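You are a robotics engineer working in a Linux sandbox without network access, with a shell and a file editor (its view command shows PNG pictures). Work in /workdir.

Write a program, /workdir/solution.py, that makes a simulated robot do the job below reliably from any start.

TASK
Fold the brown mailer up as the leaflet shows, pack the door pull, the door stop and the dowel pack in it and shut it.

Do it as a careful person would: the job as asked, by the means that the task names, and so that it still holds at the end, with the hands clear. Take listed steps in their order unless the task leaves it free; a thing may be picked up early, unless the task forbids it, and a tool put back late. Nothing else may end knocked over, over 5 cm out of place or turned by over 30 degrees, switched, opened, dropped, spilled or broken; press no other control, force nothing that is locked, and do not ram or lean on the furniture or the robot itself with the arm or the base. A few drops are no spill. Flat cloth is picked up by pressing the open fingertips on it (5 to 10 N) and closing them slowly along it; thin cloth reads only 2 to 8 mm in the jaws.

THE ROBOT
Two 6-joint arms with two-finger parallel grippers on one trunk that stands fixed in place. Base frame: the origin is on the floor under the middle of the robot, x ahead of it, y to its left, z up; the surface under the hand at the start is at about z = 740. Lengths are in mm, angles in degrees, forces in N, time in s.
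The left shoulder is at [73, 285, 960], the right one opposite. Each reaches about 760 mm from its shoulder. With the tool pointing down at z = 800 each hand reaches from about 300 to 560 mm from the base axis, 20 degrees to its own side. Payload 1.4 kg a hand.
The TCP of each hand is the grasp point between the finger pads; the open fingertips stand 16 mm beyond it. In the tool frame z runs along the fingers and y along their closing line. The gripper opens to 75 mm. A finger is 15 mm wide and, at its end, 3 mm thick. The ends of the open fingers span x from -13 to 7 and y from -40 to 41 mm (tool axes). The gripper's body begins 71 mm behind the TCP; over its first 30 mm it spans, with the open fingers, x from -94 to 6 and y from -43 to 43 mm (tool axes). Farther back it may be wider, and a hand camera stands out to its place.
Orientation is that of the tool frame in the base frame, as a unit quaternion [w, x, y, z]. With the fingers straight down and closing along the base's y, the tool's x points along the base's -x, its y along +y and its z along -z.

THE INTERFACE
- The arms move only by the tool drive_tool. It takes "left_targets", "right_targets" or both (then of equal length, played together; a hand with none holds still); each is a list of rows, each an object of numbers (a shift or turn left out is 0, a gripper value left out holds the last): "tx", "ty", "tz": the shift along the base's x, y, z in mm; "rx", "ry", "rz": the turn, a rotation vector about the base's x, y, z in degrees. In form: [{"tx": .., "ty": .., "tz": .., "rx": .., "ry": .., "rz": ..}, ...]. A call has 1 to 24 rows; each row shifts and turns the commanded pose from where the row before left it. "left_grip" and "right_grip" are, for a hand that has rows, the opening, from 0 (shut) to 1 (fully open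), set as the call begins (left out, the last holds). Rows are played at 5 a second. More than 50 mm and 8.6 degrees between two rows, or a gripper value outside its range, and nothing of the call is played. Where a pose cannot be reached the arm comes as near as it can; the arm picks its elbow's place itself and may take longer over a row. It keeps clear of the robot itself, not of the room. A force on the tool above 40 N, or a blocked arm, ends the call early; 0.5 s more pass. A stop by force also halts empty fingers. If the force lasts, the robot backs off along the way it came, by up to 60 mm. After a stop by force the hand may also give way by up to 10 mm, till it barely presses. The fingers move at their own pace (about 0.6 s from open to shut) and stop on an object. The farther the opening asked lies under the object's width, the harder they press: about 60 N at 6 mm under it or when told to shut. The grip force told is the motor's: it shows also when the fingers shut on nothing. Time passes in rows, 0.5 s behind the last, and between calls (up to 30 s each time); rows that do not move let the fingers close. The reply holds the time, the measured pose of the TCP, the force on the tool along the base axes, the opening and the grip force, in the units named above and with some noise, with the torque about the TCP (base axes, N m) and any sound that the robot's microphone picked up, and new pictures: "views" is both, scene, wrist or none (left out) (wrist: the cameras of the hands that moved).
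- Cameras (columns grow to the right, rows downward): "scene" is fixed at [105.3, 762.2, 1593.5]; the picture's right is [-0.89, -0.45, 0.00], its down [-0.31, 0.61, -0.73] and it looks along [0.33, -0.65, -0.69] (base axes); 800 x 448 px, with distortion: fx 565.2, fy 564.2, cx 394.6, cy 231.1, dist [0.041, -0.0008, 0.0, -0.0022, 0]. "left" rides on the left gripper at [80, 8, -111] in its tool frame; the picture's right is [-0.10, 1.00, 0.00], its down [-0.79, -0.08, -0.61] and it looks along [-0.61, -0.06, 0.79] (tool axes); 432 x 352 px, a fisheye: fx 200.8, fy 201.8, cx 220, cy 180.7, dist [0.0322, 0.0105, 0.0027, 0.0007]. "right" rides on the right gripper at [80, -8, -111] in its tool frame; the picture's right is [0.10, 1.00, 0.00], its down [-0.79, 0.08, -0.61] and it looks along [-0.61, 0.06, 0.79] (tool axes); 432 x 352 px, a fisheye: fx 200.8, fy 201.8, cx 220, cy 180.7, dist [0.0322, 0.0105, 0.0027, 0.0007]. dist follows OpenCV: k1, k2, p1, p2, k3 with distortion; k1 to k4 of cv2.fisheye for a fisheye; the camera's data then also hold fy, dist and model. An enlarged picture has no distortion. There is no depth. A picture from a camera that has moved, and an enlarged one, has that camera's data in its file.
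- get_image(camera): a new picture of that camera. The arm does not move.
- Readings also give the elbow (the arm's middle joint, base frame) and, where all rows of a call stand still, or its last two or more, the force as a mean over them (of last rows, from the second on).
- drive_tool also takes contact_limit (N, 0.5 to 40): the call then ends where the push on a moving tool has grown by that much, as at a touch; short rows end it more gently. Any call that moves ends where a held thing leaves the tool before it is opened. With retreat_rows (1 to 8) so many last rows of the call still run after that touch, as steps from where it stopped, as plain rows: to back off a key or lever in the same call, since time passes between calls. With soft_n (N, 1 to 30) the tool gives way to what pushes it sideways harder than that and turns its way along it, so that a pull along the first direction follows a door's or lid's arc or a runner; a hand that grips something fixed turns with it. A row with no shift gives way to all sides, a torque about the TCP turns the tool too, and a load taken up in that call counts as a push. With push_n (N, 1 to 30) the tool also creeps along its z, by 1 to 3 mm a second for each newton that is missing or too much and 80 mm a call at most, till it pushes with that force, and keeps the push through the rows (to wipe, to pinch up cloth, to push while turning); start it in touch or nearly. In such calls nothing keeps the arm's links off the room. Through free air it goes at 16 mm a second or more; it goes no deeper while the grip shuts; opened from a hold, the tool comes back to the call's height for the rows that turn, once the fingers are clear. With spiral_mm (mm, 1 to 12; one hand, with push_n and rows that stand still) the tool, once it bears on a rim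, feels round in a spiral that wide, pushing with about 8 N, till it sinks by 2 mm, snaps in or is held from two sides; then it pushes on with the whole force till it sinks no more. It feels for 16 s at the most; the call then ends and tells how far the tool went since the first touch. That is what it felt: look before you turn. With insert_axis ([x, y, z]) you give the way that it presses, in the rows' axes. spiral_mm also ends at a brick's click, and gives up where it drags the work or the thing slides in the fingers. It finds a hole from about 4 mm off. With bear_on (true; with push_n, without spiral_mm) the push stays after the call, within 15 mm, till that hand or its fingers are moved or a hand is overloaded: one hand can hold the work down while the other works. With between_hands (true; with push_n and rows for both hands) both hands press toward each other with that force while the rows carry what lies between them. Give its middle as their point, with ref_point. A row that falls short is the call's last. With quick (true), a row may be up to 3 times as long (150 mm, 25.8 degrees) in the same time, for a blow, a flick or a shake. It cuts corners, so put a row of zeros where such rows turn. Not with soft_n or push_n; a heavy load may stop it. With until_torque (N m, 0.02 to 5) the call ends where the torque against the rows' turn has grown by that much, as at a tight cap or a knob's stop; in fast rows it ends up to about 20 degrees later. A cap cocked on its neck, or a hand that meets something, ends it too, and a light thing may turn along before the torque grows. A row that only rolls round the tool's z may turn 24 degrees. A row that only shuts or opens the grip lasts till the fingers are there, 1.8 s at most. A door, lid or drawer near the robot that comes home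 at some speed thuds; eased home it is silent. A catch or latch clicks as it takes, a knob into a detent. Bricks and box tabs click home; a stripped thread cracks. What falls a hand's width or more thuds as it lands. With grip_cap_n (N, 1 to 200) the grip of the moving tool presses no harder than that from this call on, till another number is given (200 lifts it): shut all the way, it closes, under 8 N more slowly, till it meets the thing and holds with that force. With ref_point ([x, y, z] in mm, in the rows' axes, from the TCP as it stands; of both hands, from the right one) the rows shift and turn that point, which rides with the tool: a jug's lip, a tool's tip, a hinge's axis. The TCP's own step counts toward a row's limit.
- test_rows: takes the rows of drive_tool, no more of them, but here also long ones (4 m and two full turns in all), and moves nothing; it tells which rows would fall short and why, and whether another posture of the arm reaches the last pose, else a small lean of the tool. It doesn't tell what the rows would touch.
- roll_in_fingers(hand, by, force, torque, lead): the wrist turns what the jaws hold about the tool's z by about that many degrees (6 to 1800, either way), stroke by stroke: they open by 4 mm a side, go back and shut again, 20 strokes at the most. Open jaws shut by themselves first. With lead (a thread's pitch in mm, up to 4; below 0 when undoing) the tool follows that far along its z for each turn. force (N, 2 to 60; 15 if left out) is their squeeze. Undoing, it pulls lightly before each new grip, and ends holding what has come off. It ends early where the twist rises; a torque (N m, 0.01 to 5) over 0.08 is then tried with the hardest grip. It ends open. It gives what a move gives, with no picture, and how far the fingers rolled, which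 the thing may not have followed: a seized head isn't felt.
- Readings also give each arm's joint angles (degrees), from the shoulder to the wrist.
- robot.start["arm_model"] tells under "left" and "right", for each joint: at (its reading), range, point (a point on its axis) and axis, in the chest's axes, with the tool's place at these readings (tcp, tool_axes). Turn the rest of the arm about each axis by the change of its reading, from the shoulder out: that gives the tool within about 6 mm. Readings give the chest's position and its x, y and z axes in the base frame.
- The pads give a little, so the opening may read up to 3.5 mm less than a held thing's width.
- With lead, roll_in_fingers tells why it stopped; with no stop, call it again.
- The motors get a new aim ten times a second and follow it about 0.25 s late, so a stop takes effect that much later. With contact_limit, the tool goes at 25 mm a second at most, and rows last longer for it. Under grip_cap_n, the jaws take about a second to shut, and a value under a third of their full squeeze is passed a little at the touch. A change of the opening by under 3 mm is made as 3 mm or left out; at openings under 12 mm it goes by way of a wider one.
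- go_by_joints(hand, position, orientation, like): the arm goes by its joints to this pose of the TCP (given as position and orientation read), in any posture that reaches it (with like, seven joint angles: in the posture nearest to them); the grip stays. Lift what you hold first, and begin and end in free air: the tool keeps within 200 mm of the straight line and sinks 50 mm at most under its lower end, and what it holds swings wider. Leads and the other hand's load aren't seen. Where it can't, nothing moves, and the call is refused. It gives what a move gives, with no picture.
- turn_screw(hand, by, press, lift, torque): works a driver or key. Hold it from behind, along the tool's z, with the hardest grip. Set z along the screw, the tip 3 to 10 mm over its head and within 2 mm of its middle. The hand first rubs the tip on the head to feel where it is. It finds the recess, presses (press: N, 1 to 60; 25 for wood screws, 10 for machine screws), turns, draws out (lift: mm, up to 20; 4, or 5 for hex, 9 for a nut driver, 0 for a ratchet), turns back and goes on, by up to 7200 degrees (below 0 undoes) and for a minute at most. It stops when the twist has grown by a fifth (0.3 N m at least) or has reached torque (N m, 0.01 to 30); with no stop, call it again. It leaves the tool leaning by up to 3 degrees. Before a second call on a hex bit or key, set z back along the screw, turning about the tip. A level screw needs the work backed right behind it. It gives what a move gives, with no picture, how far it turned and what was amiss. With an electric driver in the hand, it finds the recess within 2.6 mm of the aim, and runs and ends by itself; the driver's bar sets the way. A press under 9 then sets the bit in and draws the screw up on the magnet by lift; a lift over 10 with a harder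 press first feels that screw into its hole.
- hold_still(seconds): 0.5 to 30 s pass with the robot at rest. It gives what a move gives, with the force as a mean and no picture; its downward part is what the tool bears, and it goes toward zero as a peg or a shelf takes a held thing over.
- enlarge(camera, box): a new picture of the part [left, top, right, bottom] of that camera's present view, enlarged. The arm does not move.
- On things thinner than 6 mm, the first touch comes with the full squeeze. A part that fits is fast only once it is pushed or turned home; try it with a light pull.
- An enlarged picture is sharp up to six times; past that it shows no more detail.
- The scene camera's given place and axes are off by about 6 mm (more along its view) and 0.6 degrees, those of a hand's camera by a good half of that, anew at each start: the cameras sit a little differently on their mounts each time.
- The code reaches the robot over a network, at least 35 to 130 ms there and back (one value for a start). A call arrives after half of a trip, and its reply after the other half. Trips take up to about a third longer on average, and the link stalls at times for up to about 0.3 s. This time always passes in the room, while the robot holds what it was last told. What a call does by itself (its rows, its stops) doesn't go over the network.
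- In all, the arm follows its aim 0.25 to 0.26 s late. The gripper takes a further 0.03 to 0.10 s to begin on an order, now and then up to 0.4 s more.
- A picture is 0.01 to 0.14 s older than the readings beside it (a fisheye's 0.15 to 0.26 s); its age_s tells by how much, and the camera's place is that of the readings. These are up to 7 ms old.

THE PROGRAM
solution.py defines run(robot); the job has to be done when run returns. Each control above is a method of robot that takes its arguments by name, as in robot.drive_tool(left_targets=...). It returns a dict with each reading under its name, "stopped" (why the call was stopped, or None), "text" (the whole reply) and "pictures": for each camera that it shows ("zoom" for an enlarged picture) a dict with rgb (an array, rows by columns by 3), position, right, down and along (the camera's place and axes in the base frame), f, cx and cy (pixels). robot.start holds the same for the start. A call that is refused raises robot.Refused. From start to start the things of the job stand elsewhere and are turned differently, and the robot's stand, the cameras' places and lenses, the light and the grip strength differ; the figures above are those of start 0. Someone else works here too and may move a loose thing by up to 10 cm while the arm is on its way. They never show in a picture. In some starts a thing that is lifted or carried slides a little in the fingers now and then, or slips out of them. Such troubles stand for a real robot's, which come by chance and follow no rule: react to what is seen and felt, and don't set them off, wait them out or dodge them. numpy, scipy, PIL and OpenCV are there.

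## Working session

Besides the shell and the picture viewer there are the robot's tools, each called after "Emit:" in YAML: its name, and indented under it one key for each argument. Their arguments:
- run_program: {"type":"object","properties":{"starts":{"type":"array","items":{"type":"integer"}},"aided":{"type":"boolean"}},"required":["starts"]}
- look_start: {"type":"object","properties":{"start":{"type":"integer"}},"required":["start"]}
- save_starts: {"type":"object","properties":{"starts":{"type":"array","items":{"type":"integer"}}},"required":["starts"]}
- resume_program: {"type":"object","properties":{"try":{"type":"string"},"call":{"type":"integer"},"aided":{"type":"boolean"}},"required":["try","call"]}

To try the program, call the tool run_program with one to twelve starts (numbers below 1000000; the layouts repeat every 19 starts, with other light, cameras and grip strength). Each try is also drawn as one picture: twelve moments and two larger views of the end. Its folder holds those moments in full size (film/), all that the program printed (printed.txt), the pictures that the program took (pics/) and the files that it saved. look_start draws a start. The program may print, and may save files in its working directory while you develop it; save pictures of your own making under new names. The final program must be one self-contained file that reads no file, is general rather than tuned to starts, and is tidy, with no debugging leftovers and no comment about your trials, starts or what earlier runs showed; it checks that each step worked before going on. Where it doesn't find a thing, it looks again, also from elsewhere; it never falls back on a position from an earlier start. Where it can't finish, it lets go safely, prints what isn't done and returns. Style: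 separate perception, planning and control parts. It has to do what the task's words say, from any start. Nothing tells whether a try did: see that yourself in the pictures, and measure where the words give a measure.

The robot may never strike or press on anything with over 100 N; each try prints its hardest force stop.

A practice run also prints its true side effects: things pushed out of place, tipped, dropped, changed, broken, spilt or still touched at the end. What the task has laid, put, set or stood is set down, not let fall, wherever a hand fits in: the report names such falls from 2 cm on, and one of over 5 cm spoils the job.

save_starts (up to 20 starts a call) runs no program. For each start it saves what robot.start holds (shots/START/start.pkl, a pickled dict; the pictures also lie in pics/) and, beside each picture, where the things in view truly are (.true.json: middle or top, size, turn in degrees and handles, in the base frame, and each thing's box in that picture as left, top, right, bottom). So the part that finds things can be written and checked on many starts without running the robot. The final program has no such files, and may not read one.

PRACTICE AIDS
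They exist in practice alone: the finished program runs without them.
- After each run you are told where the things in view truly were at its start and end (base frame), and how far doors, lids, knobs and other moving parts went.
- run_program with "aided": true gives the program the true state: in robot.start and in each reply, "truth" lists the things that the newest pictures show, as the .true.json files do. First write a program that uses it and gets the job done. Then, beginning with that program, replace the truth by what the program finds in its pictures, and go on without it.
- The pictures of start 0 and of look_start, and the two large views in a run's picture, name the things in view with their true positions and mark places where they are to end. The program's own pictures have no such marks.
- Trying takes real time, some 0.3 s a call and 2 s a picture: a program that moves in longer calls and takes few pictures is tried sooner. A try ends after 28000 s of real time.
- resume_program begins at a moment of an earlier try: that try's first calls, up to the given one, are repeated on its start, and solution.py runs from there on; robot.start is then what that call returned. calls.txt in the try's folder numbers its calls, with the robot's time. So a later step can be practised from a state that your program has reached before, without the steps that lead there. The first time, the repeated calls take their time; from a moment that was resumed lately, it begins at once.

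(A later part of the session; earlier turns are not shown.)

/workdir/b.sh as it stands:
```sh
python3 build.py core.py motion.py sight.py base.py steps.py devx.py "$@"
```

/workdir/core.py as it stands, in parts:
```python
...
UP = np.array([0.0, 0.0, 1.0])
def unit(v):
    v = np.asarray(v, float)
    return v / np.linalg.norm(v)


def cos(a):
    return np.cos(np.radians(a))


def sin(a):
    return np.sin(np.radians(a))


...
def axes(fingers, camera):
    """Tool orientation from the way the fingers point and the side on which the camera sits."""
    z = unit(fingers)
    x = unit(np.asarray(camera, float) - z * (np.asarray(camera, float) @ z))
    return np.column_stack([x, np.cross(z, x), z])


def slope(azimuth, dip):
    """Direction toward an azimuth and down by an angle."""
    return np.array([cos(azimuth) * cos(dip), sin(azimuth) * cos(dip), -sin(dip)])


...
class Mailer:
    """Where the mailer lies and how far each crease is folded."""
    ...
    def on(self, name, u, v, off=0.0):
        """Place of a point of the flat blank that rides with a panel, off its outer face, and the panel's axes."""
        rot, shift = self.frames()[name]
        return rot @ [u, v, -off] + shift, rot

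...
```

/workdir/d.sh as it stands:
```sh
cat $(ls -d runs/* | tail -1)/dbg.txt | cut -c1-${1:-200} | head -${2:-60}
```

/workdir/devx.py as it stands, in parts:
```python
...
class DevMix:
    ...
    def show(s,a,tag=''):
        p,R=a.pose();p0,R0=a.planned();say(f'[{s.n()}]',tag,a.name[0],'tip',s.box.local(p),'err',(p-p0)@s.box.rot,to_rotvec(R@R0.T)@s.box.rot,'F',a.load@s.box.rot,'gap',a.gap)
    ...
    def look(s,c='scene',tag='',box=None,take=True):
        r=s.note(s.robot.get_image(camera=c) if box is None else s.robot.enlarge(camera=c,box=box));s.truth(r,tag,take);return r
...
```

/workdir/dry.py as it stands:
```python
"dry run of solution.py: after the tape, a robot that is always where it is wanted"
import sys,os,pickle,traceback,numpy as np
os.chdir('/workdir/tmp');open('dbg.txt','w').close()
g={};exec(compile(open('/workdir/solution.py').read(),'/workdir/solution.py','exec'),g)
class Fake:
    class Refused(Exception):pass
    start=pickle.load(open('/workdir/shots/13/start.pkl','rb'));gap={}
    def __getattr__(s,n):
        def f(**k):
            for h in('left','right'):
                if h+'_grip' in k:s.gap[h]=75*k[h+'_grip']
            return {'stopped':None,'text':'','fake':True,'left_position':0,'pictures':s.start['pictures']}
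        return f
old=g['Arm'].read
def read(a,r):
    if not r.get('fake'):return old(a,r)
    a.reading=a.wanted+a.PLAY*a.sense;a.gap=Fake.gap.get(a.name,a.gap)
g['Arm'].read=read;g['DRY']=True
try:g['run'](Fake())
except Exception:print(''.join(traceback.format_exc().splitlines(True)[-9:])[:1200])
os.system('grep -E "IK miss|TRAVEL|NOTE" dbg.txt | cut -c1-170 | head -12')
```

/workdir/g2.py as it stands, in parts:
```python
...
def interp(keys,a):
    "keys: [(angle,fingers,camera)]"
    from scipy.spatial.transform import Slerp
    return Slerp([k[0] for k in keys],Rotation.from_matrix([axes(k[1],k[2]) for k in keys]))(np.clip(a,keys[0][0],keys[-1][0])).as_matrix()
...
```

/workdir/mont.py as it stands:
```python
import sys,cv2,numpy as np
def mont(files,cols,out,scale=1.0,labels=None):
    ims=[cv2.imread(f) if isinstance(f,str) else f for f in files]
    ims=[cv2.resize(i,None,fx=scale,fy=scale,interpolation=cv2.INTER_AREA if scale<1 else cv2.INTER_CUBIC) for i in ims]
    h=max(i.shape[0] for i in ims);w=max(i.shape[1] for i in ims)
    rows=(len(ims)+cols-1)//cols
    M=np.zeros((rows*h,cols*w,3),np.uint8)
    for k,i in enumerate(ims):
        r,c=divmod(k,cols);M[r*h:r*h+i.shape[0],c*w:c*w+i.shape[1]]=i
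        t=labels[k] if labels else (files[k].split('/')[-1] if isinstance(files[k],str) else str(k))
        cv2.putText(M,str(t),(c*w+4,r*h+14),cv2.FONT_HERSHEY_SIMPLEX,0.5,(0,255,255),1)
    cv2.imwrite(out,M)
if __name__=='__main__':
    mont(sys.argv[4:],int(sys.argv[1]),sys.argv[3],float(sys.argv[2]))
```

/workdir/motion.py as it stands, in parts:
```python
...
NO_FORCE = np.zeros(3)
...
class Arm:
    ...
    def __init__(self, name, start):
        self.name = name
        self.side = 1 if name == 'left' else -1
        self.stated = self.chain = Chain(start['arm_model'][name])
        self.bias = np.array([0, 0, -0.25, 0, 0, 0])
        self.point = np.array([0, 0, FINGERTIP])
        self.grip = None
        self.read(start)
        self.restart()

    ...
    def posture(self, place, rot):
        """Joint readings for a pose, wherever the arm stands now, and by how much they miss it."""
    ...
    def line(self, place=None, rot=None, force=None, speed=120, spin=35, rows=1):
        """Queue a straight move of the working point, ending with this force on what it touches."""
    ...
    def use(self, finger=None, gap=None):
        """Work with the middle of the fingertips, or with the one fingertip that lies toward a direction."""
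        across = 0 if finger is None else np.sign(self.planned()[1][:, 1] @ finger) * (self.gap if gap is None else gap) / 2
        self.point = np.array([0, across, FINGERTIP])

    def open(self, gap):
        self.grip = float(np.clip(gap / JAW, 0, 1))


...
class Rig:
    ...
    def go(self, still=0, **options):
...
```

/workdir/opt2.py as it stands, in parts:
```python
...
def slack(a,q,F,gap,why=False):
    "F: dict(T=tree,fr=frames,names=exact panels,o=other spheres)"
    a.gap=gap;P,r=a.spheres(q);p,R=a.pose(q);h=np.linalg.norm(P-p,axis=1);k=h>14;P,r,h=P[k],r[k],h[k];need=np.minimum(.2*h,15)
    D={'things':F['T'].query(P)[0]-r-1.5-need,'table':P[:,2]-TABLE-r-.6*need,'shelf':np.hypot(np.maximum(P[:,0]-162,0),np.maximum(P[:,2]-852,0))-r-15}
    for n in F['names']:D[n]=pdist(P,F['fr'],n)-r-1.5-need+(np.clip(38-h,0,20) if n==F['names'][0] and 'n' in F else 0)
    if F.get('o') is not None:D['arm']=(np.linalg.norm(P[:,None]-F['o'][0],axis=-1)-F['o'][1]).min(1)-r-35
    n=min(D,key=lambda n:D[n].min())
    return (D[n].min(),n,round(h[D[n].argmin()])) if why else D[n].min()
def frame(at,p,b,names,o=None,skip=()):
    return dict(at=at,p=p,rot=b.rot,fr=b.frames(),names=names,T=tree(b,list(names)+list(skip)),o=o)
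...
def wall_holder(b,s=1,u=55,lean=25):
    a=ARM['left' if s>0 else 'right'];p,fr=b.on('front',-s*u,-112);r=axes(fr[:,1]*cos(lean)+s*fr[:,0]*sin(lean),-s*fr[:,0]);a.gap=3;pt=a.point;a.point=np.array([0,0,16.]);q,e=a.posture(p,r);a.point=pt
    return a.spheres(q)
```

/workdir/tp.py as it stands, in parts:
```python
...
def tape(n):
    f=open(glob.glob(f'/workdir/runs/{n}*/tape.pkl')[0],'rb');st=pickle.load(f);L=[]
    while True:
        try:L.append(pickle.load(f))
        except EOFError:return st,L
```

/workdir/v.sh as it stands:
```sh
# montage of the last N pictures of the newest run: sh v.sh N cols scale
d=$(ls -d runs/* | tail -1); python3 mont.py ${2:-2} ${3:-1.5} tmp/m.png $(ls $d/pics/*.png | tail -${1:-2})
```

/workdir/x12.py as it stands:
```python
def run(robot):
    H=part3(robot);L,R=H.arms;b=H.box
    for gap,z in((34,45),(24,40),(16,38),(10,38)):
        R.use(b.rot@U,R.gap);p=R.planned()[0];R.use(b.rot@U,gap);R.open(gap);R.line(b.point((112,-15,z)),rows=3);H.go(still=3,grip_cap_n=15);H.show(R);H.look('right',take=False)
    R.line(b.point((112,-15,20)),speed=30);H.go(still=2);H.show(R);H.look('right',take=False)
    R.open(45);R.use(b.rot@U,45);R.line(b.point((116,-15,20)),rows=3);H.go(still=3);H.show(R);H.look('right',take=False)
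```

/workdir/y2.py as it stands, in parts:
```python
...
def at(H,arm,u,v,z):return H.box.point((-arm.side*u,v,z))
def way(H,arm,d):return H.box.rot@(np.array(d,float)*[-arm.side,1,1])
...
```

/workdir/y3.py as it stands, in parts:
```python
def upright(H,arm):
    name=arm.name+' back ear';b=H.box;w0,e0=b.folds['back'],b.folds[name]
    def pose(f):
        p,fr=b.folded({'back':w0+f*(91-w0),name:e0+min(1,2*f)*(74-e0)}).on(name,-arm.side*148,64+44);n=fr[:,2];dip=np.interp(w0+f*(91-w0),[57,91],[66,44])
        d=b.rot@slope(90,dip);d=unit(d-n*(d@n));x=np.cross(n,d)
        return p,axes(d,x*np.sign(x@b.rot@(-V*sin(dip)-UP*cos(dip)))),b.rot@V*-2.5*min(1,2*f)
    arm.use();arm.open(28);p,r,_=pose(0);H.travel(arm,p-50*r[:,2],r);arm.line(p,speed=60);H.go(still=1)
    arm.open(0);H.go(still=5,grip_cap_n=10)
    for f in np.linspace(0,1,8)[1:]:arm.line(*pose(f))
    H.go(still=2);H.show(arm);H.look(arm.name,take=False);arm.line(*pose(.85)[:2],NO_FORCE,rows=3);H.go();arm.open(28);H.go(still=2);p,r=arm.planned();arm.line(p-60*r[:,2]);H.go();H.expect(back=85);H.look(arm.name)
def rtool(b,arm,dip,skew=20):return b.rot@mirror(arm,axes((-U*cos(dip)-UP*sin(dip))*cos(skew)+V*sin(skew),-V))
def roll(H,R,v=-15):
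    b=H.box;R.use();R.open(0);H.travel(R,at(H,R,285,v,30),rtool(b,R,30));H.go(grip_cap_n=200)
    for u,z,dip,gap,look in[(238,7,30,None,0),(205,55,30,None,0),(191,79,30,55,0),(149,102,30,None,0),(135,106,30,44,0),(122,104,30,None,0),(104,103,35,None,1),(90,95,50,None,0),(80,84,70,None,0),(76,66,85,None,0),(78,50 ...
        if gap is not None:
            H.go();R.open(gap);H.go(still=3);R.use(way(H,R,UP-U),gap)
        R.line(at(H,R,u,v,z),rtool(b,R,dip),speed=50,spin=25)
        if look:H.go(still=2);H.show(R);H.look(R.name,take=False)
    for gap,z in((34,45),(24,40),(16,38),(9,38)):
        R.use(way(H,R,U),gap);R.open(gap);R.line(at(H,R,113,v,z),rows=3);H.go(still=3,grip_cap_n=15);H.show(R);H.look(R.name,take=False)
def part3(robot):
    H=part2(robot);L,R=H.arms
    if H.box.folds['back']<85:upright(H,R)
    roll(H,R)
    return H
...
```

```bash
cd /workdir && sh d.sh 170 130
```

```text
--- live after call 82
[82]  TRUTH 385 -43 z741 yaw -131.5 tilt 0 back=126 front=26
[83]  r tip [61.2 17.3 30.8] err [6.2 0.  6.1] [-0.1 -1.1  0.2] F [ 2.4  3.9 20.7] gap 0.0
[84]  TRUTH 385 -42 z741 yaw -131.5 tilt 0 back=144 front=26 Rbe=-13
[85]  r tip [61.8 13.5 24.8] err [ 6.8 -3.8  0.1] [ 0.2 -1.9  0.5] F [-0.8  2.5 14.5] gap 0.0
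[86]  TRUTH 385 -42 z741 yaw -131.5 tilt 0 back=151 front=26 Rbe=-39
[88]  TRUTH 384 -43 z741 yaw -131.5 tilt 0 back=89 front=26 Rbe=-18
[89]  TRUTH 384 -43 z741 yaw -131.5 tilt 0 back=89 front=26 Rbe=-18
[93]  r tip [41.4 22.9  0.9] err [ 3.4 -3.1 -2.1] [-0.7 -0.7  0.3] F [-0.7  0.9 16.6] gap 0.0
[94]  TRUTH 384 -43 z741 yaw -131.5 tilt 0 back=89 front=26 Rbe=-18
[96]  l tip [-46.9 -28.9  32.1] err [-1.9 -8.8  0.8] [-1.8 -0.6  0.5] F [ 0.1 -8.7  8.6] gap 0.0
[98]  TRUTH 385 -43 z741 yaw -131.5 tilt 0 back=88 front=141 Lbe=-18 Lfe=-13 Rbe=-18 Rfe=-13
[100]  TRUTH 385 -43 z741 yaw -131.5 tilt 0 back=88 front=83 Lbe=-18 Lfe=-1 Rbe=-18 Rfe=-1
[102]  TRUTH 385 -43 z741 yaw -131.5 tilt 0 back=88 front=83 Lfe=-1 Rbe=-18 Rfe=-1
[107]  l tip [-56.  -69.2  46.3] err [-1.   0.5 -2.9] [ 0.  -0.1  0.1] F [-0.5 -1.5  3.6] gap 2.8
[111]  l tip [-56.8 -70.7  47.8] err [-1.8 -1.  -1.4] [-0.   0.3  0.1] F [-0.  -0.3 -0.5] gap 2.8
[115]  TRUTH 417 -0 z741 yaw -90.5 tilt 0 back=85 front=81 Lbe=-18 Lfe=-1 Rfe=-1
[119] over l tip [-266.4    0.6   10.4] err [0.3 0.6 0.4] [ 0.2 -0.3  0. ] F [-0.1 -0.2 -1.5] gap 74.7
[120] landed l tip [-265.7   -0.9    1.2] err [ 1.  -0.9  2.2] [-0.3 -0.2 -0. ] F [-1.  -1.7 13.7] gap 74.5
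[121] slid l tip [-264.    -1.5    1. ] err [-7.3 -1.5  2. ] [-0.4  1.3  0.3] F [-4.9 -5.6 10. ] gap 74.9
[122] pressed l tip [-194.5   -6.8   -2. ] err [-5.5 -6.8 -3. ] [-1.6  3.3 -0.7] F [ 4.6 -4.6 27.1] gap 74.2
[123] closed l tip [-195.7   -6.7   -2.5] err [-6.7 -6.7 -3.5] [-1.5  3.5 -0.9] F [ 0.5 -5.  26.3] gap 65.7
[125] tilted l tip [-190.6   -2.8    2.8] err [-1.6 -2.8  1.8] [-1.5  0.8 -0.8] F [-1.5 -1.7 21.4] gap 65.5
[126]  TRUTH 417 4 z742 yaw -90.5 tilt 0 back=85 front=81 Lbe=-18 Lfe=-1 Linner=56 Rfe=-1
[129]  TRUTH 432 -7 z742 yaw -89.5 tilt 0 back=81 front=81 Lbe=-14 Lfe=-1 Linner=28 Ltop=1 lid=1
[135] over r tip [266.8   1.   10.1] err [0.1 1.  0.1] [0.1 0.1 0.3] F [-1.1  0.4 -1.1] gap 74.8
[136] landed r tip [265.6  -1.5   0.4] err [-1.1 -1.5  1.4] [-0.3  0.1  0.3] F [ 0.9 -1.4 12.9] gap 74.7
[137] slid r tip [264.2  -1.7   0.3] err [ 7.5 -1.7  1.3] [-0.1 -2.1 -0.5] F [ 4.8 -3.7  7.2] gap 75.0
[138] pressed r tip [194.3  -5.   -1.1] err [ 5.1 -5.  -2.1] [-1.1 -3.7  0.1] F [-1.4 -4.  26.6] gap 74.5
[139] closed r tip [194.3  -4.9  -1.3] err [ 5.1 -4.9 -2.3] [-1.3 -3.6  0.3] F [ 0.1 -4.2 25.4] gap 66.4
[141] tilted r tip [189.5  -1.8   1.9] err [ 0.3 -1.7  0.9] [-0.6 -0.4  0.2] F [ 1.6 -1.  20.2] gap 66.3
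[142]  TRUTH 432 -11 z742 yaw -88.5 tilt 0 back=81 front=81 Lfe=-1 lid=1 Rbe=-13 Rfe=-1 Rinner=56
[145]  TRUTH 447 -1 z742 yaw -88.5 tilt 0 back=80 front=81 Rbe=-13 Rfe=-1 Rinner=25 Rtop=1
[147]  r tip [ 54.4 -71.4  47.4] err [-0.6  0.5 -1.4] [ 0.1 -0.3 -0.1] F [ 1.4 -2.6  1. ] gap 2.8
[150]  r tip [ 57.2 -70.5  47.2] err [ 2.2 -3.9 -2.2] [-0.2 -0.4 -0.1] F [-0.8  1.8  2.5] gap 2.8
[151]  TRUTH 437 -25 z741 yaw -92.5 tilt 0 back=80 front=88 Lfe=-1 Rbe=-13 Rfe=-1 Rinner=25 Rtop=1
[153] 90 l tip [-114.2  -29.1   43. ] err [-3.2 -0.7 -2.8] [-0.3  0.3 -0.1] F [-2.4 -2.6  0.6] gap 0.0
[154]  TRUTH 438 -29 z741 yaw -94.5 tilt 0 back=80 front=88 Lbe=-13 Lfe=79 Linner=28 Rfe=-1 Rtop=1
[155] 140 l tip [-70.2 -35.6  30.5] err [ 0.2 -3.6 -1.8] [-0.6 -0.  -0.5] F [-1.9 -1.7  1.6] gap 0.0
[156]  TRUTH 438 -29 z741 yaw -94.5 tilt 0 back=80 front=88 Lbe=-13 Lfe=146 Linner=28 Rfe=-1 Rtop=1
[159]  TRUTH 437 -29 z741 yaw -93.5 tilt 0 back=80 front=88 Lbe=-13 Lfe=87 Linner=28 Rfe=-1 Rtop=1
[161]  r tip [ 55.6 -66.9  47.3] err [ 0.6 -1.  -2.1] [-0.6 -0.3 -0.3] F [ 0.2 -2.2  3.1] gap 2.8
[162]  TRUTH 427 -4 z741 yaw -75.5 tilt 0 back=80 front=88 Lbe=-13 Lfe=87 Linner=28 Rfe=-1 Rtop=1
[165] 90 l tip [-111.8   34.4   48.3] err [-0.8 -0.3 -2. ] [ 0.1 -0.3 -0.6] F [-2.3 -0.8 -2.3] gap 0.0
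[166]  TRUTH 425 -3 z741 yaw -74.5 tilt 0 back=75 front=88 Lbe=86 Lfe=87 Linner=28 Rfe=-1 Rtop=1
[167] 140 l tip [-64.6  43.8  41.9] err [5.8 7.4 5.6] [ 1.6 -1.8 -0.1] F [-3.  -1.4  0.7] gap 0.0
[168]  TRUTH 426 -4 z741 yaw -74.5 tilt 0 back=70 front=88 Lbe=147 Lfe=87 Rfe=-1 Rtop=1
[171]  TRUTH 425 -3 z741 yaw -74.5 tilt 0 back=70 front=88 Lbe=87 Lfe=87 Linner=28 Rfe=-1 Rtop=1
[174]  r tip [ 55.2 -66.1  49.5] err [ 0.2 -0.9 -0. ] [-0.1 -0.1  0.1] F [-1.1  0.4  0.1] gap 2.8
[175]  TRUTH 425 -2 z743 yaw -90.5 tilt 1 back=70 front=88 Lbe=87 Lfe=87 Linner=28 Rfe=-1 Rtop=1
[180]  TRUTH 425 -2 z741 yaw -90.5 tilt 0 Lbe=87 Lfe=87 Linner=28 Rfe=-1 Rinner=25 Rtop=1
[183]  l tip [-57.9 -67.   45.5] err [-2.9 -1.2 -4. ] [-0.3  0.4  0.1] F [-0.1  0.1  4.4] gap 2.8
[188]  l tip [-56.3 -66.9  48.9] err [-1.3 -0.4 -0.5] [-0.2  0.2  0.3] F [-1.  -0.7 -0.5] gap 2.8
[189]  TRUTH 439 17 z744 yaw -88.5 tilt 2 back=72 front=85 Lbe=87 Lfe=87 Linner=28 Rfe=-1 Rinner=25 Rtop=1
[191] 90 r tip [111.7 -31.6  45.4] err [ 0.7 -1.3 -1.9] [-0.1 -0.4  0.1] F [ 2.5 -3.4  0.7] gap 0.0
[192]  TRUTH 445 20 z744 yaw -87.5 tilt 2 back=72 front=84 Lbe=87 Lfe=87 Rbe=-13 Rfe=82 Rinner=25 Rtop=1
[193] 140 r tip [ 69.8 -38.9  31.8] err [-0.6 -5.5 -1.8] [-1.  -0.   0.5] F [ 2.3 -2.4  0.9] gap 0.0
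[194]  TRUTH 440 22 z744 yaw -88.5 tilt 1 back=72 front=86 Lbe=87 Lfe=87 Rbe=-14 Rfe=145 Rinner=25 Rtop=1
[197]  TRUTH 439 20 z744 yaw -88.5 tilt 1 front=85 Lbe=87 Lfe=87 Rbe=-14 Rfe=86 Rinner=25 Rtop=1
[201]  l tip [-57.  -70.8  45.4] err [-2.  -2.9 -4. ] [-0.6  0.3 -0. ] F [0.3 1.3 0.4] gap 2.8
[202]  TRUTH 421 -0 z742 yaw -106.5 tilt 0 front=85 Lbe=87 Lfe=87 Rbe=-14 Rfe=86 Rinner=25 Rtop=1
[205] 90 r tip [110.9  40.   52.3] err [-0.1 -2.  -1.6] [-0.1  0.1  0.2] F [ 1.2  0.1 -1.9] gap 0.0
[206]  TRUTH 419 1 z741 yaw -106.5 tilt 0 back=76 front=86 Lbe=87 Lfe=86 Rbe=86 Rfe=86 Rinner=25 Rtop=1
[207] 140 r tip [64.2 46.  45.4] err [-6.3  4.3  5.5] [ 1.4  1.6 -0. ] F [ 2.7 -1.8  0.6] gap 0.0
[208]  TRUTH 419 1 z741 yaw -106.5 tilt 0 back=66 front=86 Lbe=87 Lfe=86 Rbe=146 Rfe=86 Rtop=1
[211]  TRUTH 419 1 z741 yaw -106.5 tilt 0 front=86 Lbe=87 Lfe=86 Rbe=86 Rfe=86 Rinner=25 Rtop=1
[214]  l tip [-57.7 -68.9  47.7] err [-2.7 -1.2 -1.7] [-0.2  0.5  0.4] F [2.  1.2 0. ] gap 2.8
[215]  TRUTH 423 -0 z743 yaw -90.5 tilt 1 front=84 Lbe=87 Lfe=86 Rbe=86 Rfe=86 Rinner=25 Rtop=1
[218]  r tip [116.9  18.9  46.6] err [ 0.1 -3.   1.8] [-0.6  0.8 -0.6] F [ 0.9  3.9 -1.2] gap 2.9
[219]  TRUTH 417 1 z742 yaw -90.5 tilt 0 back=80 front=86 Lbe=87 Lfe=86 Rbe=75 Rfe=86 Rinner=25 Rtop=1
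[223]  TRUTH 419 2 z742 yaw -90.5 tilt 0 front=86 Lbe=87 Lfe=86 Rbe=75 Rfe=86 Rinner=25 Rtop=1
[229]  r tip [102.7 -15.7 107.1] err [-1.3 -0.7  4.1] [0.7 1.1 0.5] F [-0.2 -1.5 -0.3] gap 43.7
[230]  TRUTH 419 3 z742 yaw -90.5 tilt 0 front=86 Lbe=87 Lfe=86 Rbe=86 Rfe=88 Rinner=42 Router=79 Rtop=7
[231]  r tip [ 72.2 -12.1  54.4] err [-5.8  2.9  4.4] [1.1 1.4 0.2] F [ 1.7 -1.7  2.7] gap 43.7
[232]  TRUTH 419 4 z742 yaw -90.5 tilt 0 back=78 front=86 Lbe=87 Lfe=86 Rbe=89 Rfe=90 Rinner=117 Router=89 Rtop=12
[233]  r tip [109.4 -11.5  51.3] err [-3.6  3.5  6.3] [ 1.1  0.9 -0. ] F [ 3.2 -3.5  5.2] gap 33.1
[234]  TRUTH 419 3 z742 yaw -90.5 tilt 0 back=78 front=86 Lbe=87 Lfe=86 Rbe=90 Rfe=90 Rinner=123 Router=90 Rtop=11
[235]  r tip [105.9 -11.2  49.5] err [-7.1  3.9  9.5] [0.9 1.5 0.6] F [-0.2 -0.9 10.2] gap 30.1
[236]  TRUTH 419 3 z742 yaw -90.5 tilt 0 back=78 front=86 Lbe=86 Lfe=86 Rbe=90 Rfe=90 Rinner=122 Router=90 Rtop=17
[237]  r tip [103.3 -11.1  48.4] err [-9.7  3.9 10.3] [0.9 1.9 0.6] F [ 0.1 -1.3  9.8] gap 27.8
[238]  TRUTH 419 3 z742 yaw -90.5 tilt 0 back=78 front=86 Lbe=86 Lfe=86 Rbe=90 Rfe=90 Rinner=121 Router=90 Rtop=23
[239]  r tip [100.8 -10.9  48.1] err [-12.2   4.1  10.1] [1.1 2.5 0.6] F [-2.5 -0.3  5.1] gap 26.2
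[240]  TRUTH 419 3 z742 yaw -90.5 tilt 0 back=79 front=86 Lbe=86 Lfe=86 Rbe=90 Rfe=90 Rinner=121 Router=90 Rtop=25
```

```bash
cd /workdir
sed -n '213,218p' runs/059_start13/calls.txt | cut -c1-120; wc -l runs/059_start13/calls.txt
python3 - <<'E'
s=open('y3.py').read()
s=s.replace("b.rot@V*-2.5*min(1,2*f)","(b.rot@V*-1-5*UP)*min(1,2*f)")
s=s.replace("arm.line(*pose(.85)[:2],NO_FORCE,rows=3);H.go();arm.open(28)","arm.line(force=NO_FORCE,rows=3);H.go();arm.open(28)")
s=s.replace("""H.go(still=3,grip_cap_n=15);H.show(R);H.look(R.name,take=False)
""","""H.go(still=3,grip_cap_n=15);H.show(R);H.look(R.name,take=False)
    for cap in (30,60):
        R.open(0);H.go(still=8,grip_cap_n=cap);H.show(R);H.look(R.name,take=False)
""")
open('y3.py','w').write(s)
E
sh b.sh y1.py y2.py y3.py 059_start13:215 && time python3 dry.py
```

```text
213 523.2 s drive_tool
214 524.2 s drive_tool
215 524.3 s get_image
216 527.7 s drive_tool
217 530.9 s drive_tool
218 533.4 s drive_tool
240 runs/059_start13/calls.txt
real	0m11.532s
user	0m9.985s
sys	0m0.420s
```

Emit:
resume_program:
  try: "059_start13"
  call: 215
  aided: true

```text
start 13: the program ran to its end; ended at 578 s after 29 calls; force stops 0; side effects: fittings front is still touched; fittings right side is still touched; fittings right inner is still touched; picture: runs/060_start13/film.png
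truly, at the start (base frame, mm): brown mailer middle [391.0, -43.0, 741.0], turned -131.0 degrees; door pull middle [493.0, 400.0, 748.0], turned -93.0 degrees; brown mailer inside top [394.0, -46.0, 743.0], turned -131.0 degrees; door stop middle [296.0, -409.0, 748.0], turned -58.0 degrees; dowel pack middle [652.0, -384.0, 748.0], turned -60.0 degrees; brown mailer front wall middle [315.0, 23.0, 741.0], turned to 0.0 degrees (shut 90.0, open 0.0); brown mailer right front ear middle [228.0, -78.0, 741.0], turned to -0.0 degrees (shut 90.0, open 0.0); brown mailer right wall top middle [268.0, -182.0, 741.0], turned to 0.0 degrees (shut 90.0, open 0.0); brown mailer right outer wall middle [295.0, -152.0, 741.0], turned to 0.0 degrees (shut 90.0, open 0.0); brown mailer right inner wall middle [242.0, -211.0, 741.0], turned to 0.0 degrees (shut 90.0, open 0.0); brown mailer left front ear middle [405.0, 123.0, 741.0], turned to -0.0 degrees (shut 90.0, open 0.0); brown mailer right back ear middle [377.0, -209.0, 741.0], turned to 0.0 degrees (shut 90.0, open 0.0); brown mailer left outer wall middle [486.0, 66.0, 741.0], turned to 0.0 degrees (shut 90.0, open 0.0); brown mailer back wall middle [466.0, -109.0, 741.0], turned to -0.0 degrees (shut 90.0, open 0.0); brown mailer right lid wing middle [458.0, -268.0, 741.0], turned to 0.0 degrees (shut 90.0, open 0.0); brown mailer left wall top middle [513.0, 96.0, 741.0], turned to 0.0 degrees (shut 90.0, open 0.0)
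truly, at the end (base frame, mm): brown mailer middle [421.0, 4.0, 742.0], turned -90.0 degrees; door pull middle [493.0, 400.0, 748.0], turned -93.0 degrees; brown mailer inside top [425.0, 4.0, 743.0], turned -90.0 degrees; door stop middle [296.0, -409.0, 748.0], turned -58.0 degrees; dowel pack middle [652.0, -384.0, 748.0], turned -60.0 degrees; brown mailer right wall top middle [421.0, -101.0, 816.0], turned to 57.2 degrees (shut 90.0, open 0.0); brown mailer right inner wall middle [421.0, -98.0, 782.0], turned to 121.9 degrees (shut 90.0, open 0.0); brown mailer right outer wall middle [421.0, -104.0, 778.0], turned to 90.4 degrees (shut 90.0, open 0.0); brown mailer right front ear middle [383.0, -101.0, 779.0], turned to 90.0 degrees (shut 90.0, open 0.0); brown mailer left front ear middle [383.0, 110.0, 779.0], turned to 86.5 degrees (shut 90.0, open 0.0); brown mailer right back ear middle [461.0, -101.0, 780.0], turned to 90.0 degrees (shut 90.0, open 0.0); brown mailer front wall middle [354.0, 4.0, 778.0], turned to 85.6 degrees (shut 90.0, open 0.0); brown mailer left back ear middle [461.0, 111.0, 781.0], turned to 86.5 degrees (shut 90.0, open 0.0); brown mailer left outer wall middle [420.0, 149.0, 742.0], turned to 0.3 degrees (shut 90.0, open 0.0); brown mailer right lid wing middle [504.0, -121.0, 876.0], turned to -0.0 degrees (shut 90.0, open 0.0); brown mailer back wall middle [490.0, 4.0, 778.0], turned to 82.1 degrees (shut 90.0, open 0.0)
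truly, parts that move: brown mailer front wall turns from 90 (shut) to 0 (open) degrees: 0 at the start, 0 to 141.3 on the way, 85.6 at the end; brown mailer right front ear turns from 90 (shut) to 0 (open) degrees: -0 at the start, -13 to 146 on the way, 90 at the end; brown mailer right wall top turns from 90 (shut) to 0 (open) degrees: 0 at the start, -0.3 to 57.2 on the way, 57.2 at the end; brown mailer right outer wall turns from 90 (shut) to 0 (open) degrees: 0 at the start, 0 to 90.4 on the way, 90.4 at the end; brown mailer right inner wall turns from 90 (shut) to 0 (open) degrees: 0 at the start, 0 to 129 on the way, 121.9 at the end; brown mailer left front ear turns from 90 (shut) to 0 (open) degrees: -0 at the start, -13 to 147.3 on the way, 86.5 at the end; brown mailer right back ear turns from 90 (shut) to 0 (open) degrees: 0 at the start, -39.2 to 146.6 on the way, 90 at the end; brown mailer left outer wall turns from 90 (shut) to 0 (open) degrees: 0 at the start, 0 to 0.3 on the way, 0.3 at the end
```

```bash
cd /workdir && sh d.sh 170 130 && sh v.sh 6 3 1.05
```

```text
--- live after call 215
[215]  TRUTH 423 -0 z743 yaw -90.5 tilt 1 front=84 Lbe=87 Lfe=86 Rbe=86 Rfe=86 Rinner=25 Rtop=1
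[218]  r tip [118.4  11.9  37.9] err [  1.6 -10.   -6.9] [-1.8 -0.6  0.6] F [-1.5  3.3  1.9] gap 2.8
[219]  TRUTH 420 1 z742 yaw -90.5 tilt 0 back=90 front=86 Lbe=87 Lfe=86 Rbe=74 Rfe=86 Rinner=25 Rtop=1
[223]  TRUTH 420 2 z742 yaw -90.5 tilt 0 back=90 front=86 Lbe=87 Lfe=86 Rbe=74 Rfe=86 Rinner=25 Rtop=1
[229]  r tip [102.4 -16.1 107. ] err [-1.6 -1.1  4. ] [0.4 1.1 0.4] F [ 0.9 -0.4 -1.3] gap 43.7
[230]  TRUTH 420 3 z742 yaw -90.5 tilt 0 front=86 Lbe=87 Lfe=86 Rbe=87 Rfe=88 Rinner=43 Router=79 Rtop=7
[231]  r tip [ 72.5 -12.3  53.7] err [-5.5  2.7  3.7] [1.1 1.2 0.2] F [ 2.4 -1.8  1.3] gap 43.7
[232]  TRUTH 420 3 z742 yaw -90.5 tilt 0 back=80 front=86 Lbe=87 Lfe=86 Rbe=89 Rfe=90 Rinner=118 Router=89 Rtop=12
[233]  r tip [110.4 -12.1  47.4] err [-2.6  2.9  2.4] [ 1.1  0.4 -0.2] F [ 1.9 -2.1  2.1] gap 33.4
[234]  TRUTH 420 3 z742 yaw -90.5 tilt 0 back=81 front=86 Lbe=87 Lfe=86 Rbe=90 Rfe=90 Rinner=129 Router=90 Rtop=10
[235]  r tip [108.9 -11.6  45. ] err [-4.1  3.4  5. ] [0.7 1.  0.5] F [-1.5 -0.4  7.6] gap 24.4
[236]  TRUTH 420 3 z742 yaw -90.5 tilt 0 back=81 front=86 Lbe=87 Lfe=86 Rbe=90 Rfe=90 Rinner=127 Router=90 Rtop=24
[237]  r tip [107.6 -11.7  42.9] err [-5.4  3.3  4.9] [0.6 0.9 0.3] F [-0.3  0.2  5.9] gap 18.7
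[238]  TRUTH 420 3 z742 yaw -90.5 tilt 0 back=81 front=86 Lbe=87 Lfe=86 Rbe=90 Rfe=90 Rinner=125 Router=90 Rtop=36
[239]  r tip [106.  -11.5  42.1] err [-7.   3.5  4.1] [1.1 1.6 0.2] F [-2.6  2.4  1.9] gap 15.5
[240]  TRUTH 420 3 z742 yaw -90.5 tilt 0 back=81 front=86 Lbe=87 Lfe=86 Rbe=90 Rfe=90 Rinner=124 Router=90 Rtop=42
[241]  r tip [108.5 -11.6  41.9] err [-4.5  3.4  3.9] [1.2 1.  0.8] F [-2.7  2.1  1.6] gap 8.8
[242]  TRUTH 420 3 z742 yaw -90.5 tilt 0 back=82 front=86 Lbe=86 Lfe=86 Rbe=90 Rfe=90 Rinner=123 Router=90 Rtop=54
[243]  r tip [108.9 -11.7  41.9] err [-4.1  3.3  3.9] [1.2 0.9 0.9] F [-2.5  2.4  1.3] gap 8.5
[244]  TRUTH 420 3 z742 yaw -90.5 tilt 0 back=82 front=86 Lbe=86 Lfe=86 Rbe=90 Rfe=90 Rinner=122 Router=90 Rtop=57
```

View /workdir/tmp/m.png

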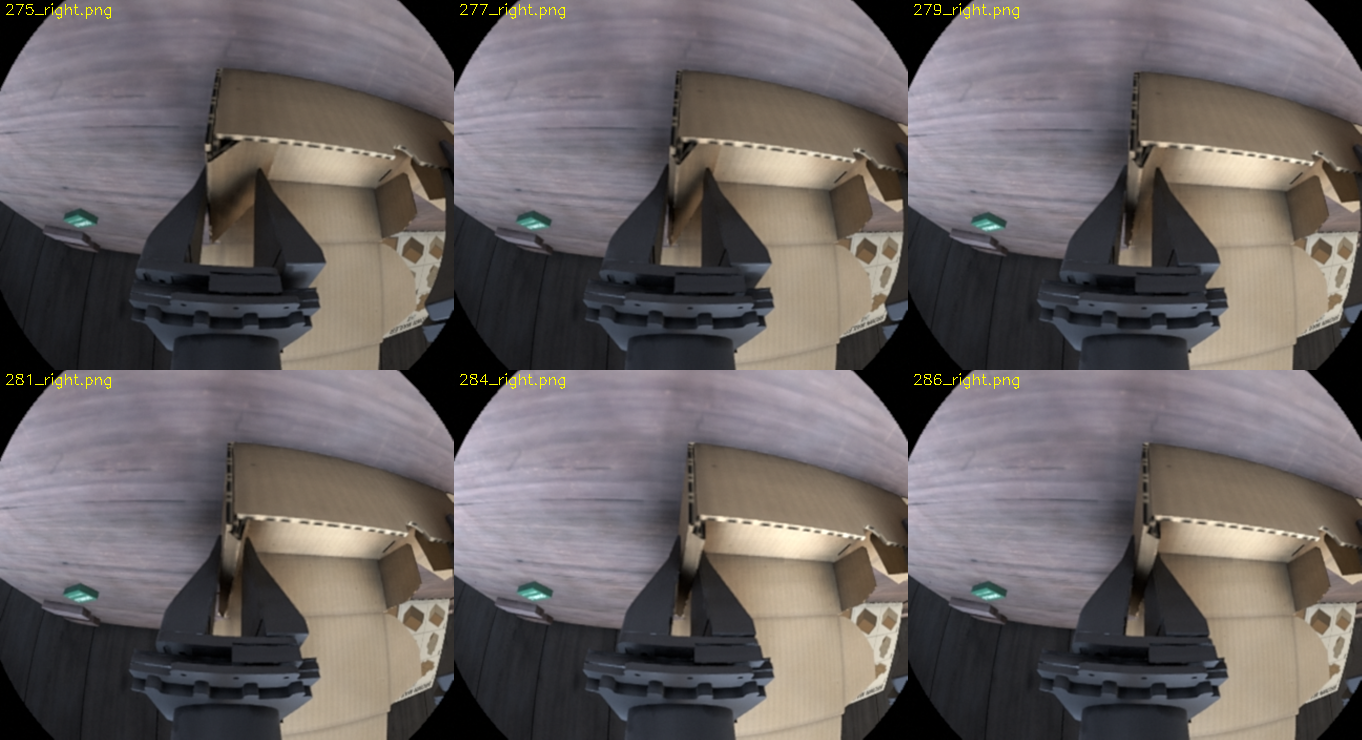

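```bash
cd /workdir && cat tp.py | head -20; cat opt.py | head -30; python3 - <<'E'
from tp import *
T=tape('060_start13')
print(type(T),len(T))
for c in T[-4:]:
    r=c[2] if isinstance(c,tuple) else c
    print(r['text'][:900]);print('--')
E
grep -n "grip_cap" x7.py x11.py x12.py | cut -c1-200
```

```text
import pickle,glob
def tape(n):
    f=open(glob.glob(f'/workdir/runs/{n}*/tape.pkl')[0],'rb');st=pickle.load(f);L=[]
    while True:
        try:L.append(pickle.load(f))
        except EOFError:return st,L
"dev: fast clearance + search helpers"
from motion import *
import pickle,functools
np.set_printoptions(precision=1,suppress=True,linewidth=200)
ST=pickle.load(open('/workdir/shots/17/start.pkl','rb'));ARM={h:Arm(h,ST) for h in('left','right')}
U,V=np.array([1.,0,0]),np.array([0,1.,0])
def tree(box,skip=()):
    return cKDTree(np.vstack([SURFACES[n]@r.T+s for n,(r,s) in box.frames().items() if n not in skip]))
def margin(a,q): return np.minimum(q-a.chain.range[:,0],a.chain.range[:,1]-q).min()
def room(a,q,T,gap=0,other=None,hmin=15):
    a.gap=gap;P,r=a.spheres(q);p,R=a.chain.pose(q);k=(16-(P-p)@R[:,2]>hmin)|(np.linalg.norm(P-p,axis=1)>100);P,r=P[k],r[k]
    d=[(t.query(P)[0]-r-1.5).min() for t in T]+[(P[:,2]-TABLE-r).min()+3,(np.hypot(np.maximum(P[:,0]-162,0),np.maximum(P[:,2]-852,0))-r).min()]
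    if other is not None:d.append((np.linalg.norm(P[:,None]-other[0],axis=-1)-other[1]-r[:,None]).min()-25)
    return min(d)
def hand(az,el,roll):
    "roll 0: camera low/behind, +90: camera to the right of the pointing direction"
    return leaning(az,90-el,roll)
def search(f,lo,hi,n=250,m=350,seed=0):
    g=np.random.default_rng(seed);lo,hi=np.array(lo,float),np.array(hi,float);X=[g.uniform(lo,hi) for _ in range(n)];S=sorted([(f(x),tuple(x)) for x in X])[::-1][:3];out=[]
    for s,x in S:
        x=np.array(x)
        for i in range(m//3):
            y=np.clip(x+g.normal(size=len(x))*(hi-lo)*.12*.98**i,lo,hi);t=f(y)
            if t>s:s,x=t,y
        out.append((round(s,1),x))
    return sorted(out,key=lambda o:-o[0])
def blend(keys,at):
    return Slerp([k[0] for k in keys],Rotation.from_matrix([hand(*k[1:]) for k in keys]))(np.clip(at,keys[0][0],keys[-1][0])).as_matrix()
def held(h,box,spot,o,gap=0):
    a=ARM[h];a.gap=gap;q,e=a.posture(box.point(spot),box.rot@hand(*o))
<class 'tuple'> 2
t: 0.0
left_position: [266.4, 48.2, 953.5]
left_orientation: [-0.001, 0.005, 1.0, -0.007]
left_wrist_force: [0.4, 1.1, -1.0]
left_wrist_torque: [0.0, -0.04, 0.01]
left_finger_gap: 75.0
left_gripper_force: 0.0
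left_joint angles: [44.9, 18.0, 0.0, 89.6, 71.9, 89.3, 44.3]
left_elbow: [131.9, 227.8, 1211.0]
right_position: [285.8, -171.1, 994.1]
right_orientation: [-0.002, -0.001, 1.0, 0.005]
right_wrist_force: [-0.6, -0.3, 0.3]
right_wrist_torque: [0.01, -0.02, 0.0]
right_finger_gap: 75.0
right_gripper_force: 0.0
right_joint angles: [25.2, 5.8, 0.0, 95.3, 78.7, 89.4, 25.1]
right_elbow: [102.0, -280.0, 1222.9]
chest position: [-0.0, -0.2, 959.8]
chest axes: [[1.0, -0.0004, 0.0], [0.0004, 1.0, 0.0], [0.0, 0.0, 1.0]]
--
x7.py:7:    arm.open(0);H.go(still=5,grip_cap_n=8);H.show(arm)
x7.py:25:    R.use();R.open(0);H.travel(R,b.point((285,-12,38)),b.rot@axes((-U*cos(30)-UP*sin(30))*cos(20)+V*sin(20),-V));H.go(grip_cap_n=200)
x11.py:8:    arm.open(0);H.go(still=5,grip_cap_n=10);H.show(arm);say(at(1)[2]@b.rot)
x11.py:23:    R.use();R.open(0);H.travel(R,b.point((285,-15,30)),rtool(b,30));H.go(grip_cap_n=200)
x12.py:4:        R.use(b.rot@U,R.gap);p=R.planned()[0];R.use(b.rot@U,gap);R.open(gap);R.line(b.point((112,-15,z)),rows=3);H.go(still=3,grip_cap_n=15);H.show(R);H.look('right',take=False)Traceback (most recent call last):
  File "<stdin>", line 6, in <module>
TypeError: list indices must be integers or slices, not str
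```

```bash
cd /workdir && python3 - <<'E'
from tp import *
st,T=tape('060')
print(T[-2][2]['text']); print(T[-2][2].keys())
for t in T[-1][2]['truth']:
    if 'right' in t['name'] and ('inner' in t['name'] or 'top' in t['name']):print(t)
E
cat > g17.py <<'E'
from opt2 import *
a=ARM['right'];a.point=np.array([0,0,16.])
for w in (66,78,91):
  for e in (74,88,96):
    b=Mailer(423,0,-90,{'back':w,'front':86,'right back ear':e,'right front ear':86,'left back ear':86,'left front ear':86,'right inner':25})
    o=wall_holder(b)
    p,fr=b.on('right back ear',148,108);n=fr[:,2];dip=np.interp(w,[57,91],[66,44]);d=b.rot@slope(90,dip);d=unit(d-n*(d@n));x=np.cross(n,d)
    R=axes(d,x*np.sign(x@b.rot@(-V*sin(dip)-UP*cos(dip))))
    q,m=a.posture(p,R);F=frame(0,p,b,['lid'],o,skip=['right back ear'])
    print(w,e,q,round(m,1),slack(a,q,F,28,True))
E
python3 g17.py
```

```text
t: 577.5
left_position: [354.4, 65.4, 802.3]
left_orientation: [0.174, 0.713, 0.669, -0.114]
left_wrist_force: [0.8, -1.9, 0.0]
left_mean force: [0.87, -0.83, 1.09]
left_wrist_torque: [0.13, 0.05, -0.01]
left_finger_gap: 2.8
left_gripper_force: 28.7
left_joint angles: [36.7, 24.4, 0.0, 118.2, 19.4, 73.8, -54.3]
left_elbow: [164.0, 223.0, 1200.0]
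right_position: [405.6, -99.5, 800.4]
right_orientation: [0.187, -0.038, 0.982, 0.002]
right_wrist_force: [2.4, 2.5, 1.3]
right_mean force: [2.22, 2.53, 0.91]
right_wrist_torque: [-0.4, 0.12, 0.04]
right_finger_gap: 8.5
right_gripper_force: 28.8
right_joint angles: [31.6, 30.3, 0.0, 109.1, 21.6, 100.2, 25.5]
right_elbow: [190.1, -220.0, 1188.0]
right joints allow a turn about the tool's z of: [90.0, -70.0]
chest position: [-0.0, -0.2, 959.8]
chest axes: [[1.0, 0.0, 0.0], [0.0, 1.0, 0.0], [0.0, 0.0, 1.0]]
dict_keys(['stopped', 'text', 't', 'left_position', 'left_orientation', 'left_wrist_force', 'left_mean force', 'left_wrist_torque', 'left_finger_gap', 'left_gripper_force', 'left_joint angles', 'left_elbow', 'right_position', 'right_orientation', 'right_wrist_force', 'right_mean force', 'right_wrist_torque', 'right_finger_gap', 'right_gripper_force', 'right_joint angles', 'right_elbow', "right joints allow a turn about the tool's z of", 'chest position', 'chest axes', 'truth', 'pictures'])
{'name': 'brown mailer right wall top', 'centre': [421.0, -101.0, 816.0], 'moves': 'turns', 'axis': [-1.0, 0.0, 0.0], 'pivot': [421.0, -104.0, 815.0], 'now': 57.2, 'shut_open': [90.0, 0.0]}
{'name': 'brown mailer right inner wall', 'centre': [421.0, -98.0, 782.0], 'handles': [[421.0, -98.0, 754.0]], 'moves': 'turns', 'axis': [-1.0, 0.0, 0.0], 'pivot': [421.0, -98.0, 818.0], 'now': 121.9, 'shut_open': [90.0, 0.0]}
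66 74 [ 22.6  29.7 109.9  10.2  88.3  10. ] 0.0 (np.float64(15.76582167506109), 'things', 97)
66 88 [ 28.2  31.3 106.3  14.9 102.1  23.6] 0.0 (np.float64(24.283523133539546), 'things', 97)
66 96 [ 30.9  34.2 101.   21.2 108.9  31.8] 0.0 (np.float64(22.21579504867303), 'lid', 97)
78 74 [ 25.2  25.6 121.8  -4.3  93.1   9.6] 0.0 (np.float64(8.969745331831348), 'things', 97)
78 88 [ 30.8  27.3 118.4   0.2 106.8  23.8] 0.0 (np.float64(15.763979628395075), 'things', 40)
78 96 [ 33.5  29.7 113.6   6.6 113.5  32.5] 0.0 (np.float64(11.375123759690513), 'things', 40)
91 74 [ 28.3  24.3 132.8 -21.2  98.9   8.6] 0.0 (np.float64(-6.554949552196545), 'things', 40)
91 88 [ 33.9  26.1 129.5 -16.9 112.4  23.4] 0.0 (np.float64(1.9100177766848798), 'things', 40)
91 96 [ 36.4  27.9 125.1 -10.3 118.9  32.6] 0.0 (np.float64(-5.32417756567096), 'things', 40)
```

```bash
cd /workdir && python3 - <<'E'
from tp import *
st,T=tape('060')
print([ (i+1,r['right_gripper_force'],r['right_finger_gap']) for i,(n,k,r) in enumerate(T) if 'right_gripper_force' in r and i in (75,80,82,190,217,232,236,238,240,242)])
print(st['arm_model']['right']['range'])
s=open('y3.py').read()
s=s.replace("min(1,2*f)*(74-e0)","min(1,2*f)*(88-e0)").replace("[57,91],[66,44]","[57,91],[66,48]").replace("f*(91-w0)","f*(88-w0)")
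i=s.index("    for gap,z in((34");j=s.index("def part3")
s=s[:i]+'''    for gap,z in((30,42),(9,36)):
        R.use(way(H,R,U),gap);R.open(gap);R.line(at(H,R,111,v,z),rows=3);H.go(still=3,grip_cap_n=200);H.show(R);H.look(R.name,take=False)
    R.open(0);H.go(still=8);H.show(R);H.look(R.name,take=False)
    R.open(18);H.go(still=4);H.show(R);H.look(R.name,take=False)
    R.line(at(H,R,111,v,16),speed=30);H.go();R.open(0);H.go(still=8);H.show(R);H.look(R.name,take=False)
    R.line(force=-12*UP,rows=4);H.go(still=3);H.show(R);H.look(R.name,take=False)
    R.line(force=NO_FORCE,rows=3);H.go()
    R.open(25);H.go(still=4);H.show(R);H.look(R.name,take=False)
'''+s[j:]
open('y3.py','w').write(s)
E
sh b.sh y1.py y2.py y3.py 059_start13:215 && time python3 dry.py
```

```text
[(76, 40.1, 0.0), (81, 39.6, 0.0), (83, 40.3, 0.0), (191, 43.0, 0.0), (218, 12.1, 2.8), (233, 0.4, 33.4), (237, 10.4, 18.7), (239, 9.3, 15.5), (241, 30.4, 8.8), (243, 28.8, 8.5)]
[[-148.0, 173.0], [-88.0, 118.0], [0.0, 0.0], [2.0, 175.0], [-88.0, 88.0], [2.0, 178.0], [-118.0, 118.0]]
real	0m10.479s
user	0m10.196s
sys	0m0.238s
```

Emit:
resume_program:
  try: "059_start13"
  call: 215
  aided: true

```text
start 13: the program ran to its end; ended at 584 s after 33 calls; force stops 0; side effects: fittings front is still touched; fittings right inner is still touched; picture: runs/061_start13/film.png
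truly, at the start (base frame, mm): brown mailer middle [391.0, -43.0, 741.0], turned -131.0 degrees; door pull middle [493.0, 400.0, 748.0], turned -93.0 degrees; brown mailer inside top [394.0, -46.0, 743.0], turned -131.0 degrees; door stop middle [296.0, -409.0, 748.0], turned -58.0 degrees; dowel pack middle [652.0, -384.0, 748.0], turned -60.0 degrees; brown mailer front wall middle [315.0, 23.0, 741.0], turned to 0.0 degrees (shut 90.0, open 0.0); brown mailer right front ear middle [228.0, -78.0, 741.0], turned to -0.0 degrees (shut 90.0, open 0.0); brown mailer right wall top middle [268.0, -182.0, 741.0], turned to 0.0 degrees (shut 90.0, open 0.0); brown mailer right outer wall middle [295.0, -152.0, 741.0], turned to 0.0 degrees (shut 90.0, open 0.0); brown mailer right inner wall middle [242.0, -211.0, 741.0], turned to 0.0 degrees (shut 90.0, open 0.0); brown mailer left front ear middle [405.0, 123.0, 741.0], turned to -0.0 degrees (shut 90.0, open 0.0); brown mailer right back ear middle [377.0, -209.0, 741.0], turned to 0.0 degrees (shut 90.0, open 0.0); brown mailer left outer wall middle [486.0, 66.0, 741.0], turned to 0.0 degrees (shut 90.0, open 0.0); brown mailer back wall middle [466.0, -109.0, 741.0], turned to -0.0 degrees (shut 90.0, open 0.0); brown mailer right lid wing middle [458.0, -268.0, 741.0], turned to 0.0 degrees (shut 90.0, open 0.0); brown mailer left wall top middle [513.0, 96.0, 741.0], turned to 0.0 degrees (shut 90.0, open 0.0)
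truly, at the end (base frame, mm): brown mailer middle [422.0, 5.0, 742.0], turned -90.0 degrees; door pull middle [493.0, 400.0, 748.0], turned -93.0 degrees; door stop middle [296.0, -409.0, 748.0], turned -58.0 degrees; dowel pack middle [652.0, -384.0, 748.0], turned -60.0 degrees; brown mailer right front ear middle [385.0, -100.0, 779.0], turned to 89.6 degrees (shut 90.0, open 0.0); brown mailer right outer wall middle [423.0, -103.0, 778.0], turned to 90.0 degrees (shut 90.0, open 0.0); brown mailer right inner wall middle [423.0, -92.0, 783.0], turned to 119.8 degrees (shut 90.0, open 0.0); brown mailer right wall top middle [423.0, -101.0, 817.0], turned to 50.4 degrees (shut 90.0, open 0.0); brown mailer left front ear middle [383.0, 111.0, 780.0], turned to 86.5 degrees (shut 90.0, open 0.0); brown mailer right back ear middle [460.0, -100.0, 778.0], turned to 89.6 degrees (shut 90.0, open 0.0); brown mailer front wall middle [355.0, 5.0, 778.0], turned to 85.6 degrees (shut 90.0, open 0.0); brown mailer left back ear middle [459.0, 112.0, 779.0], turned to 86.5 degrees (shut 90.0, open 0.0); brown mailer left outer wall middle [421.0, 150.0, 743.0], turned to 0.3 degrees (shut 90.0, open 0.0); brown mailer back wall middle [488.0, 5.0, 779.0], turned to 86.5 degrees (shut 90.0, open 0.0); brown mailer right lid wing middle [495.0, -119.0, 877.0], turned to -0.0 degrees (shut 90.0, open 0.0); brown mailer left wall top middle [421.0, 190.0, 743.0], turned to 0.7 degrees (shut 90.0, open 0.0)
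truly, parts that move: brown mailer front wall turns from 90 (shut) to 0 (open) degrees: 0 at the start, 0 to 85.6 on the way, 85.6 at the end; brown mailer right front ear turns from 90 (shut) to 0 (open) degrees: -0 at the start, -0 to 90 on the way, 89.6 at the end; brown mailer right wall top turns from 90 (shut) to 0 (open) degrees: 0 at the start, 0 to 57.6 on the way, 50.4 at the end; brown mailer right outer wall turns from 90 (shut) to 0 (open) degrees: 0 at the start, 0 to 90.4 on the way, 90 at the end; brown mailer right inner wall turns from 90 (shut) to 0 (open) degrees: 0 at the start, 0 to 134.7 on the way, 119.8 at the end; brown mailer left front ear turns from 90 (shut) to 0 (open) degrees: -0 at the start, -0 to 86.5 on the way, 86.5 at the end; brown mailer right back ear turns from 90 (shut) to 0 (open) degrees: 0 at the start, 0 to 90 on the way, 89.6 at the end; brown mailer left outer wall turns from 90 (shut) to 0 (open) degrees: 0 at the start, 0 to 0.3 on the way, 0.3 at the end
```

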